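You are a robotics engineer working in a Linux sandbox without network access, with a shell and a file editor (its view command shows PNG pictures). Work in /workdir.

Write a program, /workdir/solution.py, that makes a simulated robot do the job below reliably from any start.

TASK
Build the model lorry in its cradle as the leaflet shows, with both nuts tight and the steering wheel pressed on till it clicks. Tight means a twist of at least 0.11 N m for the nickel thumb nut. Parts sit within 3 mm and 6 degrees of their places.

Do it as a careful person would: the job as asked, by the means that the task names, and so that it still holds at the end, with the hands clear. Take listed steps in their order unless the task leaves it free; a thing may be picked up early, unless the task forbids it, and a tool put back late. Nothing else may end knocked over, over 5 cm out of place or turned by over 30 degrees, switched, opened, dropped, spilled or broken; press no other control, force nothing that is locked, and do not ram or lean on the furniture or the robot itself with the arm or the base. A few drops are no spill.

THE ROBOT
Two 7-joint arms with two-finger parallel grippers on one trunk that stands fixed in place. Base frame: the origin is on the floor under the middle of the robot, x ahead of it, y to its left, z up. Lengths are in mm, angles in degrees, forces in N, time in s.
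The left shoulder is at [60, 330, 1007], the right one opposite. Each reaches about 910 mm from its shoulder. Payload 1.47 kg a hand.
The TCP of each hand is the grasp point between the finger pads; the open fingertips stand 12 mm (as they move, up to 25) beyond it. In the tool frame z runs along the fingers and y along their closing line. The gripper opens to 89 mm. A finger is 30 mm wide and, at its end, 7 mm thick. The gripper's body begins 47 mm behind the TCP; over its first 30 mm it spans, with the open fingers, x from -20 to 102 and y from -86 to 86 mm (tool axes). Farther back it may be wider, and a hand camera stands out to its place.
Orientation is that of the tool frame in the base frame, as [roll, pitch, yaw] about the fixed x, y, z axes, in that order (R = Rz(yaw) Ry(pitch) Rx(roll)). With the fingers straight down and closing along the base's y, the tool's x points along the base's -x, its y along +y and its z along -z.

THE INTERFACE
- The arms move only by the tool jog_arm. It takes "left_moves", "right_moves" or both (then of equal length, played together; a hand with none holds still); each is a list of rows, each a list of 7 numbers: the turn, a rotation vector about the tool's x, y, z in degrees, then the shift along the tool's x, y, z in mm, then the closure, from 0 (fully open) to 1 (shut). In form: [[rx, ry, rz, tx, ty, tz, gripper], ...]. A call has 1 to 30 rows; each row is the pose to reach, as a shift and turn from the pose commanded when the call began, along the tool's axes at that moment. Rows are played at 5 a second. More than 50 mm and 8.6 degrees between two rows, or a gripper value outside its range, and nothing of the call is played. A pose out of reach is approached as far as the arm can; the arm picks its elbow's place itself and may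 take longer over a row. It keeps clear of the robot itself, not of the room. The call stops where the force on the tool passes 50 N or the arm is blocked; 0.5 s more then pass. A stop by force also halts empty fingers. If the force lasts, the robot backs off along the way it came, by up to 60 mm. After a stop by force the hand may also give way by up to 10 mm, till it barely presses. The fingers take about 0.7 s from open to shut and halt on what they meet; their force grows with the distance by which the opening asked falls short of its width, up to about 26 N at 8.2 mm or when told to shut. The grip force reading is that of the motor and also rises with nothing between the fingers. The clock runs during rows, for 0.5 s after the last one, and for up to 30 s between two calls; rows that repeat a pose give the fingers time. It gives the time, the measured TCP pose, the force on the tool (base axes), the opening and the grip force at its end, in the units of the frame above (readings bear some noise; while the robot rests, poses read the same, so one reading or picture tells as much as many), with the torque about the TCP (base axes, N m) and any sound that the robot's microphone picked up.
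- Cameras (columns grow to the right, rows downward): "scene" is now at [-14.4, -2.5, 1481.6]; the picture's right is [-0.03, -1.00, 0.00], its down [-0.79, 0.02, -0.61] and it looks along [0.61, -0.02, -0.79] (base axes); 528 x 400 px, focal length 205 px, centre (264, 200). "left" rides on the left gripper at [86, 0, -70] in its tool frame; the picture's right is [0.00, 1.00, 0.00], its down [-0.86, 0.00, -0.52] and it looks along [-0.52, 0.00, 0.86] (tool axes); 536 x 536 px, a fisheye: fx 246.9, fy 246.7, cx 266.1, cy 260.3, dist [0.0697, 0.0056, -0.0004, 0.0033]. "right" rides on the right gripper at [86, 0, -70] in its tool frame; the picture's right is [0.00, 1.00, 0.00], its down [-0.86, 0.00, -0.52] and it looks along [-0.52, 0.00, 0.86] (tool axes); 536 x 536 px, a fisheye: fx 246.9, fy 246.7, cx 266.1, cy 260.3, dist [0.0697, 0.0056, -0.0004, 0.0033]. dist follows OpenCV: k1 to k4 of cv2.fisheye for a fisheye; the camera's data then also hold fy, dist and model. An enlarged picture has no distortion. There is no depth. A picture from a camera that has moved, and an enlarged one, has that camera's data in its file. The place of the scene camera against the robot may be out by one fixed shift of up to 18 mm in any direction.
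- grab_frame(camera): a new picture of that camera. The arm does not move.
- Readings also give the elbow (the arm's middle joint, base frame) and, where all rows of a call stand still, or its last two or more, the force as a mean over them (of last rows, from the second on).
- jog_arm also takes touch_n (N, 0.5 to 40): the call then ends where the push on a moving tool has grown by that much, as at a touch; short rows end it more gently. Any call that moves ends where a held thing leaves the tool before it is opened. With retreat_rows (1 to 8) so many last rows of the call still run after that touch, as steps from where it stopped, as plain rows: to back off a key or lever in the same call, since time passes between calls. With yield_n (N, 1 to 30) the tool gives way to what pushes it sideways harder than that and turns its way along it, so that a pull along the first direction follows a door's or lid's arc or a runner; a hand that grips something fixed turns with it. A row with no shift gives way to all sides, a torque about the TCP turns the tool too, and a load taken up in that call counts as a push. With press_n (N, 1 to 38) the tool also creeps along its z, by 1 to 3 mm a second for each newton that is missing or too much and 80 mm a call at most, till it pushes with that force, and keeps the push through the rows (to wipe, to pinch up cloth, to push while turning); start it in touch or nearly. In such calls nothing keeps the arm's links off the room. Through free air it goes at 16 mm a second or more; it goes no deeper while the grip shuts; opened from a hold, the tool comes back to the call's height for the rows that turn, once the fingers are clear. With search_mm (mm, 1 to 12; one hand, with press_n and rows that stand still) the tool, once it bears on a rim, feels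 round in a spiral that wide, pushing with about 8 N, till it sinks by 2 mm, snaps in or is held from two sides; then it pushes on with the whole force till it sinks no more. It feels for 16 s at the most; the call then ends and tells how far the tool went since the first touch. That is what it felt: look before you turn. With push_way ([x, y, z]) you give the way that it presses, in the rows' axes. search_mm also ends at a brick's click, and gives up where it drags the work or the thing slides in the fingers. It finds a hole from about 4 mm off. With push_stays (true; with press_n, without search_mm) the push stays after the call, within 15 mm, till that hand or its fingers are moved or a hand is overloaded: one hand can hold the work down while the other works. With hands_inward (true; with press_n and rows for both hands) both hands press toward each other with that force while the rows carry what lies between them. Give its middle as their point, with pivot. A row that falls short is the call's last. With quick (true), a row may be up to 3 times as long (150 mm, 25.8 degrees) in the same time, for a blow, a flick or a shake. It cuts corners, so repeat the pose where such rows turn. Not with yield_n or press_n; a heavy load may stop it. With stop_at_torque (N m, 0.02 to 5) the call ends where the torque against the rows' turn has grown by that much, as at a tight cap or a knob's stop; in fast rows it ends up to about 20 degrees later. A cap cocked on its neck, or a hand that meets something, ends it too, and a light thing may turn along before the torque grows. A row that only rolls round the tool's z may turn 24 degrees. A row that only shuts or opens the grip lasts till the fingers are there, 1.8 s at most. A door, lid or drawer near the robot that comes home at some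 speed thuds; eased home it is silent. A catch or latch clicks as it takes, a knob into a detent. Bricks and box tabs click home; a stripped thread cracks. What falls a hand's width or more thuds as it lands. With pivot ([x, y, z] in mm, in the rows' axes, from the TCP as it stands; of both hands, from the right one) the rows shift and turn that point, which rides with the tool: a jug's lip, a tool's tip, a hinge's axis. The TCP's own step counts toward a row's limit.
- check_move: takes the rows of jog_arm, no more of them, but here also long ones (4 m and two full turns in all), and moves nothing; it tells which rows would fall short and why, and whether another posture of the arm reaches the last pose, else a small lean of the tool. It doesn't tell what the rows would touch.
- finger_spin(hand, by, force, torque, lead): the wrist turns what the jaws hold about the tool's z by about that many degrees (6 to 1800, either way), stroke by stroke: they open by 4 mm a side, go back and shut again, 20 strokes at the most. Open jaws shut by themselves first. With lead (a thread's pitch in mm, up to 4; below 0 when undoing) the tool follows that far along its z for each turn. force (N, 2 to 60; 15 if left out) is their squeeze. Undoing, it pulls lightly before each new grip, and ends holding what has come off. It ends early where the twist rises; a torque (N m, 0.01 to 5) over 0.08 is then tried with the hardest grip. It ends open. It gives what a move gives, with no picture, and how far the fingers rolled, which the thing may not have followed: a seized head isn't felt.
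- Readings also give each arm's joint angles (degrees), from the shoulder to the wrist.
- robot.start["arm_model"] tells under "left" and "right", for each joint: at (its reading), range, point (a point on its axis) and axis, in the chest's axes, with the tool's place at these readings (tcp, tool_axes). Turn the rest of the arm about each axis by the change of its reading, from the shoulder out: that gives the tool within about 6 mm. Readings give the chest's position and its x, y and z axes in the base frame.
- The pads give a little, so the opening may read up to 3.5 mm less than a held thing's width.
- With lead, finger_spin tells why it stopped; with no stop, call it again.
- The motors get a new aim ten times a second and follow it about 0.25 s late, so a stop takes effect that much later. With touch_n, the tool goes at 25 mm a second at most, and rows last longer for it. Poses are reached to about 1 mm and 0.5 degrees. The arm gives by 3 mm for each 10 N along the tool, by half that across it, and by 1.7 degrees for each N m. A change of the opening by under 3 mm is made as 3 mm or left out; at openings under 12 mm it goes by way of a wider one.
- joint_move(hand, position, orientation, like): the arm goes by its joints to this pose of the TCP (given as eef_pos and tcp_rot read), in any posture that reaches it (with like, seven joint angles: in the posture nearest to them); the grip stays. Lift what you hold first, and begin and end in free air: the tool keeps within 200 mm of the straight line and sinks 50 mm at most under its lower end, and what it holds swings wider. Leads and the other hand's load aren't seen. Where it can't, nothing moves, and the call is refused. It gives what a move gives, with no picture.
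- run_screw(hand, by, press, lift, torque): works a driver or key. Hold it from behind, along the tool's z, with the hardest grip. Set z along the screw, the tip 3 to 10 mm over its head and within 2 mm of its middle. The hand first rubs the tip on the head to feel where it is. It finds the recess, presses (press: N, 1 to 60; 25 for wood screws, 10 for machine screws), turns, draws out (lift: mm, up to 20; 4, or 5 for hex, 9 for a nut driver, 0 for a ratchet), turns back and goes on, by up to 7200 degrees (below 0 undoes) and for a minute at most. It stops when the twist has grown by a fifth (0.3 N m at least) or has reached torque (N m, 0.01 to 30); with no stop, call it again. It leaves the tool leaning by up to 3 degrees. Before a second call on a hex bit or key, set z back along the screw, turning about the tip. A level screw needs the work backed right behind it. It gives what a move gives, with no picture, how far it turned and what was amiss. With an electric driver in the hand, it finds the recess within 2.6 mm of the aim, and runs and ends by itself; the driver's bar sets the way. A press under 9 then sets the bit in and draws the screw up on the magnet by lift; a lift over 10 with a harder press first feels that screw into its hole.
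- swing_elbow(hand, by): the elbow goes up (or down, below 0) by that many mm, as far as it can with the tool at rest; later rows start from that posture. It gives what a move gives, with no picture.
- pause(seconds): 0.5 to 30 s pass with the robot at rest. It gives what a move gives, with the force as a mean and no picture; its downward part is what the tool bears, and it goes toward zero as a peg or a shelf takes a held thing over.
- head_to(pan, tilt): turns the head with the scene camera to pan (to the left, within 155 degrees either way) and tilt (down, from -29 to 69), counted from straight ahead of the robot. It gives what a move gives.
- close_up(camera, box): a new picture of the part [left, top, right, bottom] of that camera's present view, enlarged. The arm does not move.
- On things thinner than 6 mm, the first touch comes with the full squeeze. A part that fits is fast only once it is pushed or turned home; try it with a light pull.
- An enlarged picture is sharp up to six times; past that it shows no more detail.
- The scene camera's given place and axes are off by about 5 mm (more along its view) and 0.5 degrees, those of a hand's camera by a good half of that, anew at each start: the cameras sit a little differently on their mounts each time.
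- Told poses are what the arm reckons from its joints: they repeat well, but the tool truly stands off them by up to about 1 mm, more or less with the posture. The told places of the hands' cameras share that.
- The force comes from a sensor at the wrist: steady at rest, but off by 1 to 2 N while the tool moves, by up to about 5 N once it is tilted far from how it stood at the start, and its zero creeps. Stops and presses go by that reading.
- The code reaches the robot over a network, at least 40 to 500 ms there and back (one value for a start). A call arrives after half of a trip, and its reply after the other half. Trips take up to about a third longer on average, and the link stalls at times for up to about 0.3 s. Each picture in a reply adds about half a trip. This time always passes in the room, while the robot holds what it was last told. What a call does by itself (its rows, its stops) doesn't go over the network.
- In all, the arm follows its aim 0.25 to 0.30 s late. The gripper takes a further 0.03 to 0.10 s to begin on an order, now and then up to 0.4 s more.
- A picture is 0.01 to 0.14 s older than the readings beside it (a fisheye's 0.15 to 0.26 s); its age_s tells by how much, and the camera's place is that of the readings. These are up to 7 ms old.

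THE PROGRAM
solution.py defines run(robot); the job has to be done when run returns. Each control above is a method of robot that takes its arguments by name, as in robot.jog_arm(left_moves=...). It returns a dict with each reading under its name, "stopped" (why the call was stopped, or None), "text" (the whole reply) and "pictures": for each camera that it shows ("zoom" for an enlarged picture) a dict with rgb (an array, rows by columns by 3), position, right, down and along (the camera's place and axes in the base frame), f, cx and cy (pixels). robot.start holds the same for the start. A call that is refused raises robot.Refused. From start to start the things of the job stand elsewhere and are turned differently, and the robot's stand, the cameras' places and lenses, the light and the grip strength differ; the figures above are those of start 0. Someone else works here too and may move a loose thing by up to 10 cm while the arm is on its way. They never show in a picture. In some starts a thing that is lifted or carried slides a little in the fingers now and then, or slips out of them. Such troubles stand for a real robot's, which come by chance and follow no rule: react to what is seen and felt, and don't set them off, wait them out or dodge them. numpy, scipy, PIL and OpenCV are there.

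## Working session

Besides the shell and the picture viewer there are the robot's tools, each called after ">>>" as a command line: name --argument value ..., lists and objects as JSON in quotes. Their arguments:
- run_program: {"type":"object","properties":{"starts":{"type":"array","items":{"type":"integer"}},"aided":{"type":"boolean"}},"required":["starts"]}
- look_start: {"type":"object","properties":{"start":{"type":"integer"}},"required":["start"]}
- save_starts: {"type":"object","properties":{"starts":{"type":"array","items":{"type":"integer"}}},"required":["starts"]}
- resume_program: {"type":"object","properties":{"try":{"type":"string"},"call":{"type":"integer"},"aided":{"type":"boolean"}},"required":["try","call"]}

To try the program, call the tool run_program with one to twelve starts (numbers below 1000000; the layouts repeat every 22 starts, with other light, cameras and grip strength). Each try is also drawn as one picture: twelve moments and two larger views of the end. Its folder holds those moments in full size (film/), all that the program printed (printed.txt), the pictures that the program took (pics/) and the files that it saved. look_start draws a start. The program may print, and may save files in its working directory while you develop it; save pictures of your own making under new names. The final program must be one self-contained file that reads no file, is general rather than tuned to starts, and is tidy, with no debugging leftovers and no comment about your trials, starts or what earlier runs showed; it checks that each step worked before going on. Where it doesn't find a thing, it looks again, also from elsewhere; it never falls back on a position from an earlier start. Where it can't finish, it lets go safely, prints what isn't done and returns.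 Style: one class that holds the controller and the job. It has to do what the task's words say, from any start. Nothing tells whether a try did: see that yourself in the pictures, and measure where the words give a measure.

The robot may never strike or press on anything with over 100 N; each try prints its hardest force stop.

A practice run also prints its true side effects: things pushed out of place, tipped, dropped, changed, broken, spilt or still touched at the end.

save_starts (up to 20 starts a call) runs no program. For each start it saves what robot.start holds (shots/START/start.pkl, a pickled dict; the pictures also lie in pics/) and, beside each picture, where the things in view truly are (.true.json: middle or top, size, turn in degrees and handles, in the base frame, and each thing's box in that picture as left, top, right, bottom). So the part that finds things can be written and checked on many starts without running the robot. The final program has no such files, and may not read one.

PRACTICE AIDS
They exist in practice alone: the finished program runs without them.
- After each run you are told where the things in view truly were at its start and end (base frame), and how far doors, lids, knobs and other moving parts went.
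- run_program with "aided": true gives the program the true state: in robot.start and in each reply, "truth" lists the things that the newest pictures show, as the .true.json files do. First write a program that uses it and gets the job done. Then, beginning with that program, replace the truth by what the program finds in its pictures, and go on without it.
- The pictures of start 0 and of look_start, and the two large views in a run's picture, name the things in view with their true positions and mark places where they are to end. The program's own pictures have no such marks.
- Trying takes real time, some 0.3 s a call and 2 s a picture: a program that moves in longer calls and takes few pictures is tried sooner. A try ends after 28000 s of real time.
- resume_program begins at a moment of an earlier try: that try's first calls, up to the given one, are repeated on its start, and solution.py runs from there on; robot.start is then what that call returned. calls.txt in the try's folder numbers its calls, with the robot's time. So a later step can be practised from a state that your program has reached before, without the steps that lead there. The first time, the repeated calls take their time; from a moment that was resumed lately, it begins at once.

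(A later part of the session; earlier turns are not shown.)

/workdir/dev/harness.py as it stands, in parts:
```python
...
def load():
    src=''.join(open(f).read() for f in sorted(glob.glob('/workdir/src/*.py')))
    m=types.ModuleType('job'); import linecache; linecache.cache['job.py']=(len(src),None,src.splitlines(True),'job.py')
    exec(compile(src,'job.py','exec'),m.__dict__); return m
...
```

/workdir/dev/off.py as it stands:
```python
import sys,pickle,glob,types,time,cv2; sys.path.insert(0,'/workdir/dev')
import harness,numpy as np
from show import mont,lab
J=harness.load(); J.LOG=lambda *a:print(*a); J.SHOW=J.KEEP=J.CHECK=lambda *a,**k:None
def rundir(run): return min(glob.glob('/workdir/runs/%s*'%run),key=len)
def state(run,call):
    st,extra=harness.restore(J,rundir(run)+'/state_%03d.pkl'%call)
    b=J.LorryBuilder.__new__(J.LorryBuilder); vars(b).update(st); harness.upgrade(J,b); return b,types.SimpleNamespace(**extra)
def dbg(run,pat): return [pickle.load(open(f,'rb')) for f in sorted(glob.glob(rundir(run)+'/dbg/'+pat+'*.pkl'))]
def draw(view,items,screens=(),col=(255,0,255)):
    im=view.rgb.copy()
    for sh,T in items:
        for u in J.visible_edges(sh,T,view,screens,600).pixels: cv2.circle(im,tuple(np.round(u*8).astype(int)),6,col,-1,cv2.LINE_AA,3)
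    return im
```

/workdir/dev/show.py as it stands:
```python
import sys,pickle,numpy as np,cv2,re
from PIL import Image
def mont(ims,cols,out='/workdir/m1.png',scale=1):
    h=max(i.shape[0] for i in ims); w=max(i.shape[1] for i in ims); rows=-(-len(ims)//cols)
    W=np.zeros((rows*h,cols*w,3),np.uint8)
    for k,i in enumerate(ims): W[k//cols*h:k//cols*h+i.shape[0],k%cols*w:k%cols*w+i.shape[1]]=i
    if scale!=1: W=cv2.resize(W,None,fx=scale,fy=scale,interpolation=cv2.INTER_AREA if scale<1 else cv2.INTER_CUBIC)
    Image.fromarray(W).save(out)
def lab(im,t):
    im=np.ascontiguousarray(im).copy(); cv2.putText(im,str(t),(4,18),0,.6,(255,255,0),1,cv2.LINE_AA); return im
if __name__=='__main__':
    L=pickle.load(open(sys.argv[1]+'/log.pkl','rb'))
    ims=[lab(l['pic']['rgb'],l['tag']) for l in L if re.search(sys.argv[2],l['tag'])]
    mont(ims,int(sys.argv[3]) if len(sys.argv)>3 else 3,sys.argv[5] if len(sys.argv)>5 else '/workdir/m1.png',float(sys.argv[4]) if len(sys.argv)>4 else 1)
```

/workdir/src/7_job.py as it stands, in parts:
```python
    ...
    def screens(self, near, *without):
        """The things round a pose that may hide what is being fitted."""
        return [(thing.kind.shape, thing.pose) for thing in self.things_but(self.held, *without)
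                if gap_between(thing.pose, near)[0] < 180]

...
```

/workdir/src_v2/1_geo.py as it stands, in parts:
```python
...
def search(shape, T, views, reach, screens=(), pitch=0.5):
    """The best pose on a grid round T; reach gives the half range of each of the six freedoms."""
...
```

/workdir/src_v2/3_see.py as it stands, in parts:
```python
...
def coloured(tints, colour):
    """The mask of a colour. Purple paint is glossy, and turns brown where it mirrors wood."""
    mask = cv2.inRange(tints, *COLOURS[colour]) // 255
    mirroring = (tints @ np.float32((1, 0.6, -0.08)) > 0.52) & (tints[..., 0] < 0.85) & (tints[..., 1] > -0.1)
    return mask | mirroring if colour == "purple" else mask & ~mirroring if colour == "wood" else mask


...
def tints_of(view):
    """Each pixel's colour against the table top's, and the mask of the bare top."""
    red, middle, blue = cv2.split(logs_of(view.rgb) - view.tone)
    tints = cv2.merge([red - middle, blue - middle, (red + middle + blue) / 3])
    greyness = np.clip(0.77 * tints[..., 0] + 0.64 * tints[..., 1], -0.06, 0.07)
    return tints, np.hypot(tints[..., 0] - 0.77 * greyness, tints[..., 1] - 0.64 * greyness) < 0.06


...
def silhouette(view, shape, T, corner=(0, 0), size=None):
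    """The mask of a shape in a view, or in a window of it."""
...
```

View /workdir/m1.png

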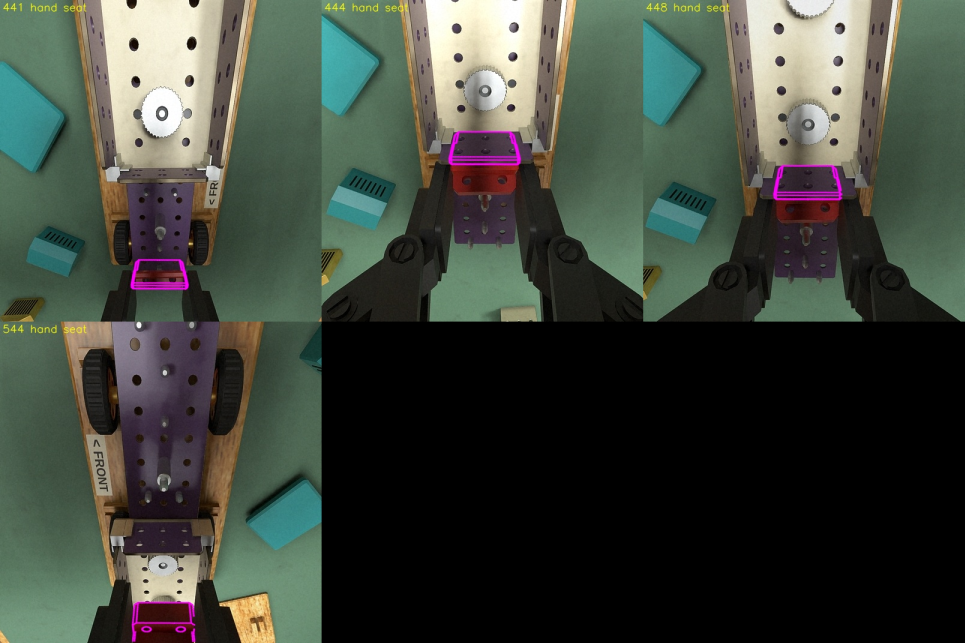

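```bash
cd /workdir; sed -n '1,/^def make_thing/p' src/3_see.py | head -130; cat dev/stat1.py
```

```text
# ---------------------------------------------------------------- finding things in pictures

def lattice(xs, ys, z):
    return np.stack([*np.meshgrid(xs, ys), np.full((len(ys), len(xs)), float(z))], -1)


def sampled(view, image, points):
    """The values of an image that belongs to a view, at a 2-D array of points; 0 outside the picture."""
    pixels = project(view, points.reshape(-1, 3)).reshape(*points.shape[:2], 2)
    return cv2.remap(image, pixels.astype(np.float32), None, cv2.INTER_LINEAR)


def oblong_mask(half_length, half_width, yaw, size):
    x, y = moved(flat(yaw=-yaw), lattice(*[np.arange(-size, size + 1)] * 2, 0))[..., :2].transpose(2, 0, 1)
    return (np.clip(half_length - abs(x) + 0.5, 0, 1) * np.clip(half_width - abs(y) + 0.5, 0, 1)).astype(np.float32)


def spot_cradle(views, below):
    """The likeliest pose of a wooden oblong of the cradle's size on a green top, some way under a height."""
    xs, ys, best, found = np.arange(100, 1000, 5), np.arange(-800, 800, 5), 0, None
    evidence = [np.float32(coloured(tints, "wood")) - bare for tints, bare in map(tints_of, views)]
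    for z in below - np.arange(150, 480, 15):
        plan = sum(sampled(view, image, lattice(xs, ys, z)) for view, image in zip(views, evidence))
        for yaw in range(0, 180, 6):
            inside = oblong_mask(108 / 5, 52 / 5, yaw, 28)
            ring = oblong_mask(120 / 5, 64 / 5, yaw, 28) - inside
            _, score, _, (i, j) = cv2.minMaxLoc(cv2.filter2D(plan, -1, inside / inside.sum() - ring / ring.sum()))
            if score > best:
                best, found = score, flat(xs[i], ys[j], z - 10, yaw)
    return found


# Bounds of (red / green, blue / green, brightness), as logarithms of their ratios to the table top's.
COLOURS = {
    "black": ((0.10, 0.03, -3.0), (0.35, 0.25, -0.25)),
    "purple": ((0.26, 0.22, -3.0), (0.70, 0.80, 3.0)),
    "red": ((0.45, -0.10, -3.0), (2.50, 0.25, 3.0)),
    "wood": ((0.30, -0.60, -3.0), (0.70, 0.05, 3.0)),
    "brass": ((0.10, -0.90, -3.0), (0.50, -0.16, 3.0)),
    "cream": ((0.13, -0.17, -0.8), (0.33, 0.22, 3.0)),
    "teal": ((-1.0, 0.07, -3.0), (0.04, 0.26, 3.0)),
    "nickel": ((0.12, 0.07, -0.2), (0.32, 0.27, 3.0)),
}


# Glossy things take on the colour beside them, but stay bluer than this.
MIRRORED = {("nickel", "cream"): 0.05, ("purple", "wood"): -0.17}


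def coloured(tints, colour):
    """The mask of a colour. Purple paint is glossy, and turns brown where it mirrors wood."""
    mask = cv2.inRange(tints, *COLOURS[colour]) // 255
    mirroring = (tints @ np.float32((1, 0.6, -0.08)) > 0.52) & (tints[..., 0] < 0.85) & (tints[..., 1] > -0.1)
    return mask | mirroring if colour == "purple" else mask & ~mirroring if colour == "wood" else mask


def disc(diameter):
    return cv2.getStructuringElement(cv2.MORPH_ELLIPSE, (int(diameter) | 1,) * 2)


def logs_of(rgb):
    return np.log(cv2.blur(rgb.astype(np.float32), (3, 3)) + 15)


def tone_of(rgb, usual=None):
    """The table top's colour in a picture, or the usual one if it shows little of the top."""
    logs = logs_of(rgb)
    green = (abs(logs @ (-0.5, 1, -0.5) - 0.21) < 0.09) & (abs(logs @ (1, 0, -1)) < 0.4)
    if usual is not None and green.mean() < 0.15:
        return usual
    return np.median(logs[green] if green.any() else logs[0], axis=0)


def tints_of(view):
    """Each pixel's colour against the table top's, and the mask of the bare top."""
    red, middle, blue = cv2.split(logs_of(view.rgb) - view.tone)
    tints = cv2.merge([red - middle, blue - middle, (red + middle + blue) / 3])
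    greyness = np.clip(0.77 * tints[..., 0] + 0.64 * tints[..., 1], -0.06, 0.07)
    return tints, np.hypot(tints[..., 0] - 0.77 * greyness, tints[..., 1] - 0.64 * greyness) < 0.06


def fittings_of(shape):
    small = [number for number, solid in enumerate(shape.solids) if np.ptp(solid, axis=0).max() < 30]
    return SimpleNamespace(solids=[shape.solids[i] for i in small], planes=[shape.planes[i] for i in small])


def weighed(view, kind, things):
    """The view with each pixel's evidence for a thing of the kind (0 to 1), and its distance to what is known there.

    The kind's colour speaks for it; the colour of the table, or of a known thing where that stands, speaks against it.
    The fingers and the metal fittings of known things tell nothing.
    """
    tints, bare = tints_of(view)
    size, own = view.rgb.shape[1::-1], coloured(tints, kind.colour)
    grid = lattice(*(np.arange(1, length, 3) for length in size), 0)
    mute = view.screens + [(fittings_of(thing.kind.shape), thing.pose) for thing in things if thing.kind in (CRADLE, CHASSIS, BED)]
    screens = mute + [(thing.kind.shape, thing.pose) for thing in things]
    depth, met = (cv2.resize(values.reshape(grid.shape[:2]).astype(np.float32), size, interpolation=cv2.INTER_NEAREST)
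                  for values in cast(view.pose[:3, 3], rays_of(view, grid.reshape(-1, 3)[:, :2]), screens))
    against = np.float32(bare)
    for colour in {thing.kind.colour for thing in things}:
        covered = np.isin(met, [number for number, thing in enumerate(things, len(mute)) if thing.kind.colour == colour])
        doubt = (tints[..., 1] > MIRRORED.get((kind.colour, colour), np.inf)) * (0.5 + 0.5 * own)
        against = np.maximum(against, (cv2.dilate(covered.astype(np.uint8), disc(9)) & coloured(tints, colour)) * (1 - doubt))
    evidence = np.float32(0.5 * own + 0.5 * (1 - against))
    evidence[(cv2.dilate(np.uint8((met >= 0) & (met < len(mute))), disc(9)) > 0) & (evidence > 0)] = 0.5
    mask = cv2.dilate(np.clip(3 * cv2.blur(evidence, (5, 5)) - 0.3, 0.3, 1), disc(view.fx / 28))
    return SimpleNamespace(**{**vars(view), "evidence": evidence, "depth": depth, "mask": mask})


def silhouette(view, shape, T, corner=(0, 0), size=None):
    """The mask of a shape in a view, or in a window of it."""
    mask = np.zeros(view.rgb.shape[:2] if size is None else size, np.uint8)
    for solid in shape.solids:
        pixels = np.rint((project(view, moved(T, solid)) - corner) * 8).astype(np.int32)
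        cv2.fillConvexPoly(mask, cv2.convexHull(pixels), 1, shift=3)
    return mask


def outline_match(view, evidence, shape, T, reach):
    """How well the shape's silhouette fits the evidence, and its pose, shifted by up to `reach` mm to fit best."""
    if moved(inverse(view.pose) @ T, shape.corners)[:, 2].min() < 50:
        return 0.0, T
    middle = moved(T, shape.corners.mean(0))
    scale = view.fx / ((middle - view.pose[:3, 3]) @ view.pose[:3, 2])
    pixels, margin, slack = project(view, moved(T, shape.corners)), int(4 * scale) + 1, int(reach * scale)
    corner = pixels.min(0).astype(int) - margin
    size = pixels.max(0).astype(int) + margin - corner + 2
import glob,re,collections,numpy as np,sys
d=collections.defaultdict(list)
for f in sorted(glob.glob('runs/04[0-9]_*/log.txt'))+sorted(glob.glob('runs/0[5-9][0-9]_*/log.txt')):
    for l in open(f,errors='ignore'):
        m=re.match(r'\s+(%s) ([a-z ]+) \[([-\d. ]+)\]'%sys.argv[1],l)
        if m: d[m[2]].append((max(map(float,m[3].split()[:int(sys.argv[2])])),f[5:-8]))
for k,v in d.items():
    v.sort(); s=np.array([x for x,_ in v])
    print('%-15s n%3d'%(k,len(s)),np.percentile(s,[10,25,50,90]).round(2),' '.join('%.2f:%s'%(x,r.replace('_start','/')) for x,r in v[:9]))
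```

```bash
cd /workdir; cat > dev/t4.py <<'EOF'
from off import *
import collections,re
from multiprocessing import Pool
kinds={s.kind.name.replace(' ','_'):s.kind for s in J.LEAFLET}
def one(f):
    v,(T,)=pickle.load(open(f,'rb')); k=kinds[re.search(r'_hand_(.*)\.pkl',f)[1]]
    own=J.coloured(J.tints_of(v)[0],k.colour)
    sil=J.silhouette(v,k.shape,T)>0
    for sh,P in v.screens[:1]:
        try: sil&=J.silhouette(v,types.SimpleNamespace(solids=sh.solids[:8]),P)==0
        except Exception: pass
    return k.name,own[sil].mean() if sil.sum()>20 else -1,f
fs=[f for r in ('045','047','049','052','054') for f in glob.glob('/workdir/runs/%s_*/dbg/*_hand_*.pkl'%r)]
d=collections.defaultdict(list)
with Pool(2) as p:
    for k,s,f in p.imap(one,fs): d[k].append((s,f))
for k,v in d.items():
    v.sort(); s=np.array([x for x,_ in v])
    print('%-15s n%3d'%(k,len(s)),np.percentile(s,[10,25,50,90]).round(2),' '.join('%.2f:%s'%(x,re.sub(r'.*runs/(\d+)_start(\d+)/dbg/(\d+).*',r'\1/\2/\3',r)) for x,r in v[:7]))
EOF
OMP_NUM_THREADS=1 python3 dev/t4.py; python3 dev/stat1.py hand 2
```

```text
wheel set       n140 [0.42 0.44 0.51 0.57] 0.35:045/4/123 0.38:049/14/095 0.38:054/14/095 0.38:047/4/096 0.39:045/6/167 0.39:045/4/096 0.39:047/8/081
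nut             n 87 [0.01 0.07 0.2  0.55] 0.00:054/21/276 0.00:047/8/288 0.00:054/21/280 0.00:049/18/365 0.01:047/8/292 0.01:045/6/397 0.01:047/13/259
side board      n101 [0.   0.01 0.02 0.89] 0.00:045/6/817 0.00:045/6/820 0.00:047/7/796 0.00:047/8/655 0.00:049/17/720 0.00:054/4/434 0.00:047/7/799
steering wheel  n 40 [0.62 0.65 0.7  0.81] 0.36:047/10/499 0.58:047/8/996 0.62:047/8/1056 0.62:047/8/1086 0.62:047/8/1026 0.63:047/8/992 0.65:054/21/506
seat            n 40 [0.53 0.59 0.93 0.99] 0.04:054/14/448 0.06:054/14/446 0.06:054/14/444 0.53:047/7/818 0.53:047/10/430 0.56:047/11/411 0.57:054/20/686
radiator        n 44 [0.36 0.59 0.75 0.9 ] 0.29:047/7/899 0.34:054/19/574 0.34:047/13/487 0.34:049/17/965 0.35:045/1/529 0.39:047/13/451 0.40:054/17/467
end board       n 82 [0.   0.01 0.03 0.59] 0.00:047/11/333 0.00:049/17/366 0.00:054/4/352 0.00:054/4/355 0.00:054/4/380 0.00:054/4/383 0.00:054/18/346
roof            n 30 [0.88 0.95 0.97 0.98] 0.78:054/14/704 0.85:054/14/701 0.86:047/8/1127 0.88:047/7/1000 0.89:047/7/997 0.90:047/8/1130 0.93:054/4/750
load bed        n 44 [0.92 0.93 0.94 0.96] 0.85:049/14/177 0.89:054/14/193 0.92:054/4/191 0.92:047/4/158 0.92:054/14/190 0.92:054/19/173 0.93:049/19/206
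cab             n 31 [0.8  0.83 0.88 0.94] 0.73:045/1/573 0.76:049/17/1057 0.79:054/19/639 0.80:045/6/1128 0.81:047/8/1108 0.81:054/21/535 0.82:054/19/636
bonnet          n 34 [0.92 0.95 0.96 0.97] 0.68:054/2/536 0.82:054/18/432 0.91:054/2/533 0.92:054/14/570 0.93:054/14/573 0.94:054/18/429 0.95:047/10/454
chassis         n 43 [0.89 0.89 0.91 0.94] 0.86:047/10/140 0.87:045/10/163 0.88:049/18/187 0.88:049/18/190 0.89:054/18/138 0.89:045/10/160 0.89:054/18/135
wheel set       n175 [0.51 0.54 0.57 0.62] 0.47:041/7 0.47:047/7 0.47:054/4 0.48:041/7 0.49:041/7 0.49:045/10 0.49:045/4 0.49:047/4 0.49:047/7
chassis         n 51 [0.69 0.74 0.77 0.82] 0.61:045/6 0.65:045/4 0.65:047/4 0.65:054/4 0.68:041/7 0.69:041/7 0.69:054/18 0.70:047/7 0.70:049/18
load bed        n 52 [0.5  0.59 0.62 0.72] 0.45:045/4 0.46:045/4 0.48:047/4 0.49:041/8 0.49:054/4 0.50:047/4 0.51:045/6 0.52:054/4 0.54:045/6
nut             n101 [0.54 0.58 0.61 0.67] 0.29:045/10 0.35:047/7 0.43:047/4 0.45:047/7 0.50:054/4 0.51:045/4 0.52:054/2 0.53:047/4 0.54:045/4
end board       n101 [0.5  0.56 0.61 0.75] 0.40:045/6 0.40:054/2 0.42:045/6 0.43:045/6 0.44:045/6 0.45:054/2 0.46:054/2 0.47:054/14 0.48:049/19
side board      n114 [0.44 0.52 0.58 0.72] 0.34:049/17 0.35:049/17 0.37:054/4 0.39:045/1 0.39:054/2 0.40:047/7 0.40:049/17 0.40:054/19 0.41:049/17
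seat            n 42 [0.49 0.58 0.66 0.75] 0.35:054/14 0.44:054/14 0.44:054/14 0.49:047/7 0.49:054/20 0.51:054/14 0.54:047/11 0.54:049/17 0.55:047/10
bonnet          n 36 [0.59 0.65 0.7  0.76] 0.55:047/7 0.56:054/20 0.58:054/4 0.59:041/16 0.59:045/6 0.62:054/19 0.63:054/19 0.64:054/21 0.65:041/16
radiator        n 46 [0.6  0.65 0.76 0.84] 0.58:047/7 0.58:054/4 0.60:045/6 0.60:054/20 0.60:054/20 0.61:054/19 0.63:045/6 0.64:045/6 0.64:045/6
steering wheel  n 42 [0.73 0.76 0.79 0.82] 0.51:054/4 0.65:054/4 0.68:041/16 0.72:054/4 0.73:041/16 0.73:047/7 0.75:045/1 0.75:054/4 0.76:047/7
cab             n 33 [0.63 0.69 0.72 0.78] 0.53:047/7 0.55:047/7 0.58:054/4 0.63:047/8 0.64:054/4 0.65:054/18 0.65:054/19 0.66:041/16 0.69:045/6
roof            n 32 [0.48 0.53 0.56 0.69] 0.43:054/4 0.48:054/18 0.48:054/19 0.48:054/4 0.50:047/7 0.50:047/7 0.50:054/18 0.52:041/16 0.53:047/10
```

```bash
cd /workdir && ls && wc -l src/*.py && cat dev/build.py && cat dev/wrap.sh && grep -n "def " src/3_see.py src/5_class.py src/6_survey.py src/7_job.py
```

```text
dev
m1.png
m2.png
pics
runs
shots
solution.py
src
src_v1
src_v2
start0
   347 src/1_geo.py
   196 src/2_parts.py
   373 src/3_see.py
   195 src/4_plan.py
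   256 src/5_class.py
   200 src/6_survey.py
   668 src/7_job.py
  2235 total
import glob,re,sys,ast
src=''.join(open(f).read() for f in sorted(glob.glob('/workdir/src/*.py')))
src=''.join(l for l in src.splitlines(True) if not re.match(r'\s*(LOG|SHOW|KEEP|CHECK)\(',l))
head='''"""Builds the model lorry in its cradle, in the order of the leaflet.

The hands' cameras survey the table, and solid models of the kit's parts are fitted to the edges in their pictures.
Each part is taken with a hold planned for both ends of its way, looked at in the fingers, brought over its seat by
sight, lowered by touch and looked at again once it is let go. The nuts are run down and tested with a twist, and the
steering wheel is pressed till it clicks. Lengths are in mm, angles in degrees, poses are 4x4 matrices.
"""
'''
src=head+src; ast.parse(src)
open(sys.argv[1] if len(sys.argv)>1 else '/workdir/solution.py','w').write(src); print(len(src.splitlines()),'lines')
#!/bin/bash
# usage: [DROP=p] wrap.sh [RUN CALL]
if [ -n "$1" ]; then A=",'$1',$2"; fi
printf "import sys; sys.path.insert(0,'/workdir/dev')\nimport harness\ndef run(robot): harness.main(robot$A,drop=${DROP:-0})\n" > /workdir/solution.py
src/3_see.py:5:def lattice(xs, ys, z):
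src/3_see.py:9:def sampled(view, image, points):
src/3_see.py:15:def oblong_mask(half_length, half_width, yaw, size):
src/3_see.py:20:def spot_cradle(views, below):
src/3_see.py:52:def coloured(tints, colour):
src/3_see.py:59:def disc(diameter):
src/3_see.py:63:def logs_of(rgb):
src/3_see.py:67:def tone_of(rgb, usual=None):
src/3_see.py:76:def tints_of(view):
src/3_see.py:84:def fittings_of(shape):
src/3_see.py:89:def weighed(view, kind, things):
src/3_see.py:113:def silhouette(view, shape, T, corner=(0, 0), size=None):
src/3_see.py:122:def outline_match(view, evidence, shape, T, reach):
src/3_see.py:139:def make_thing(kind, T, score=1.0):
src/3_see.py:143:def patches(view, colour, kind, level):
src/3_see.py:153:def sightings(view, kinds, level):
src/3_see.py:179:def righted(kind, T):
src/3_see.py:187:def distance_between(kind, one, other):
src/3_see.py:193:def sits(kind, T, goal):
src/3_see.py:201:def leads_in(view, kind, top, ignored):
src/3_see.py:206:    def pixels_of(points):
src/3_see.py:227:def volume_of(views, screens, ticks, level):
src/3_see.py:244:def best_shifts(volume, clouds):
src/3_see.py:252:def climb(volume, points, frames, places, spreads, tilting):
src/3_see.py:271:def gap_below(kind, T, screens, level):
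src/3_see.py:279:def rough_poses(kind, views, screens, place, level):
src/3_see.py:306:def depth_in(kind, T, screens, level):
src/3_see.py:314:def levelled(kind, T):
src/3_see.py:321:def locate(kind, views, screens, place, level, guesses=()):
src/3_see.py:323:    def tried(T, tilting=True, grains=(0.6, 0.4, 0.25)):
src/3_see.py:331:    def best(things):
src/3_see.py:346:def overlap(one, other):
src/3_see.py:352:def lay_of_the_table(views, things, middle, cell=8):
src/3_see.py:359:    def shown(masks, z):
src/5_class.py:3:def view_of(picture, usual_tone=None):
src/5_class.py:23:    def __init__(self, robot):
src/5_class.py:44:    def call(self, name, **arguments):
src/5_class.py:52:    def tool(self, hand):
src/5_class.py:57:    def width(self, hand):
src/5_class.py:60:    def joints(self, hand):
src/5_class.py:63:    def take_posture(self, hand, angles):
src/5_class.py:74:    def play(self, hand, poses, opening=None, **options):
src/5_class.py:89:    def mind_grip(self, hand):
src/5_class.py:101:    def follow(self, hand, stations, opening=None, step=45.0, **options):
src/5_class.py:107:    def set_jaws(self, hand, opening):
src/5_class.py:110:    def picture(self, hand, point=None, size=None):
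src/5_class.py:131:    def level(self):
src/5_class.py:134:    def bearing(self, hand, point):
src/5_class.py:137:    def things_but(self, *without):
src/5_class.py:140:    def cloud(self, *without):
src/5_class.py:144:    def within_reach(self, hand, tool):
src/5_class.py:153:    def sweep(self, hand, start, end):
src/5_class.py:164:    def bulk(self, hand, opening):
src/5_class.py:172:    def away(self, hand, tool):
src/5_class.py:178:    def raised_clear(self, hand, tool, opening=None):
src/5_class.py:192:    def travel(self, hand, goal, opening=None):
src/5_class.py:206:    def cross(self, hand, goal, opening=None):
src/5_class.py:226:    def park(self, hand):
src/5_class.py:232:    def winding(self, hand):
src/5_class.py:236:    def flipped(self, hand):
src/5_class.py:240:    def unwind(self, hand):
src/6_survey.py:4:    def nearest_hand(self, point):
src/6_survey.py:7:    def find_cradle(self):
src/6_survey.py:25:    def fit_cradle(self, guess, views):
src/6_survey.py:33:    def overlook(self, hand, point, height=350):
src/6_survey.py:39:    def tiles(self):
src/6_survey.py:44:    def survey(self):
src/6_survey.py:76:    def calibrate(self, hand):
src/6_survey.py:100:        def misfit(x):
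src/6_survey.py:111:    def of_kind(self, *kinds):
src/6_survey.py:114:    def missing(self, kind):
src/6_survey.py:117:    def take_stock(self, views, kinds):
src/6_survey.py:127:    def list_boards(self, holder, views):
src/6_survey.py:129:        def board(kind, T):
src/6_survey.py:141:    def in_holder(self, thing):
src/6_survey.py:144:    def forget(self, *things):
src/6_survey.py:149:    def look_round(self, point, size):
src/6_survey.py:162:    def find_near(self, kind, place):
src/6_survey.py:182:    def look_for(self, kind):
src/7_job.py:4:    def plan(self, thing, goals, start=None, roughly=False):
src/7_job.py:30:    def best_hold(self, hand, holds, ends, clouds, limit):
src/7_job.py:53:    def free_spots(self, thing, near):
src/7_job.py:64:    def plan_removal(self, thing, ways, spots):
src/7_job.py:72:    def onward_cost(self, thing, start, routes):
src/7_job.py:80:    def plan_stopover(self, thing, routes):
src/7_job.py:107:    def plan_drag(self, thing):
src/7_job.py:113:        def merit(shift):
src/7_job.py:133:    def screens(self, near, *without):
src/7_job.py:138:    def portrait(self, hand, thing):
src/7_job.py:141:    def refit(self, thing, view):
src/7_job.py:161:    def look_in_hand(self, hand, view=None, doubt=False):
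src/7_job.py:169:        def amount(T):
src/7_job.py:172:        def fit(reaches, play):
src/7_job.py:191:    def guides_of(self, step):
src/7_job.py:194:    def seat_pose(self, step, seat):
src/7_job.py:197:    def goals_of(self, step):
src/7_job.py:200:    def look_at_lorry(self, step, views):
src/7_job.py:216:    def fit_on_seat(self, thing, goal, views):
src/7_job.py:226:    def seen_on_seat(self, step, thing, seat, hand, height=0.0):
src/7_job.py:247:    def settle(self, step, thing, seat):
src/7_job.py:252:    def inspect(self, steps):
src/7_job.py:265:    def approach(self, plan):
src/7_job.py:288:    def pick(self, plan):
src/7_job.py:319:    def load(self, hand):
src/7_job.py:323:    def descend(self, hand, height, unloaded):
src/7_job.py:340:    def lower(self, hand, goal):
src/7_job.py:358:    def release(self, hand, clear, wider=0):
src/7_job.py:371:    def set_down(self, hand, place, height=18):
src/7_job.py:382:    def put_aside(self, hand):
src/7_job.py:394:    def insert(self, step, plan, seat, doubt):
src/7_job.py:398:        def aim(height):
src/7_job.py:401:        def look():
src/7_job.py:427:    def fit_in(self, step, plan, seat):
src/7_job.py:436:    def place(self, step, plan, seat):
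src/7_job.py:447:    def holder_steps(self, board):
src/7_job.py:458:    def stand_in_holder(self, board):
src/7_job.py:472:    def press_on(self, step, wheel):
src/7_job.py:478:        def aim(height):
src/7_job.py:500:    def roll(self, hand, angle, opening, step=22.0, sink=0, **options):
src/7_job.py:507:    def screw_down(self, step, nut):
src/7_job.py:511:        def aim(height, yaw):
src/7_job.py:514:        def stroke(angle, height, **options):
src/7_job.py:549:    def retrieve(self, step, seats):
src/7_job.py:557:    def drag_out(self, thing):
src/7_job.py:570:    def carry_out(self, plan, thing):
src/7_job.py:577:    def in_the_way(self, thing):
src/7_job.py:580:    def advance(self):
src/7_job.py:611:    def recover(self):
src/7_job.py:624:    def undone(self, step):
src/7_job.py:627:    def persist(self, action, finished, tries):
src/7_job.py:642:    def build(self):
src/7_job.py:647:    def withdraw(self):
src/7_job.py:656:    def run(self):
src/7_job.py:667:def run(robot):
```

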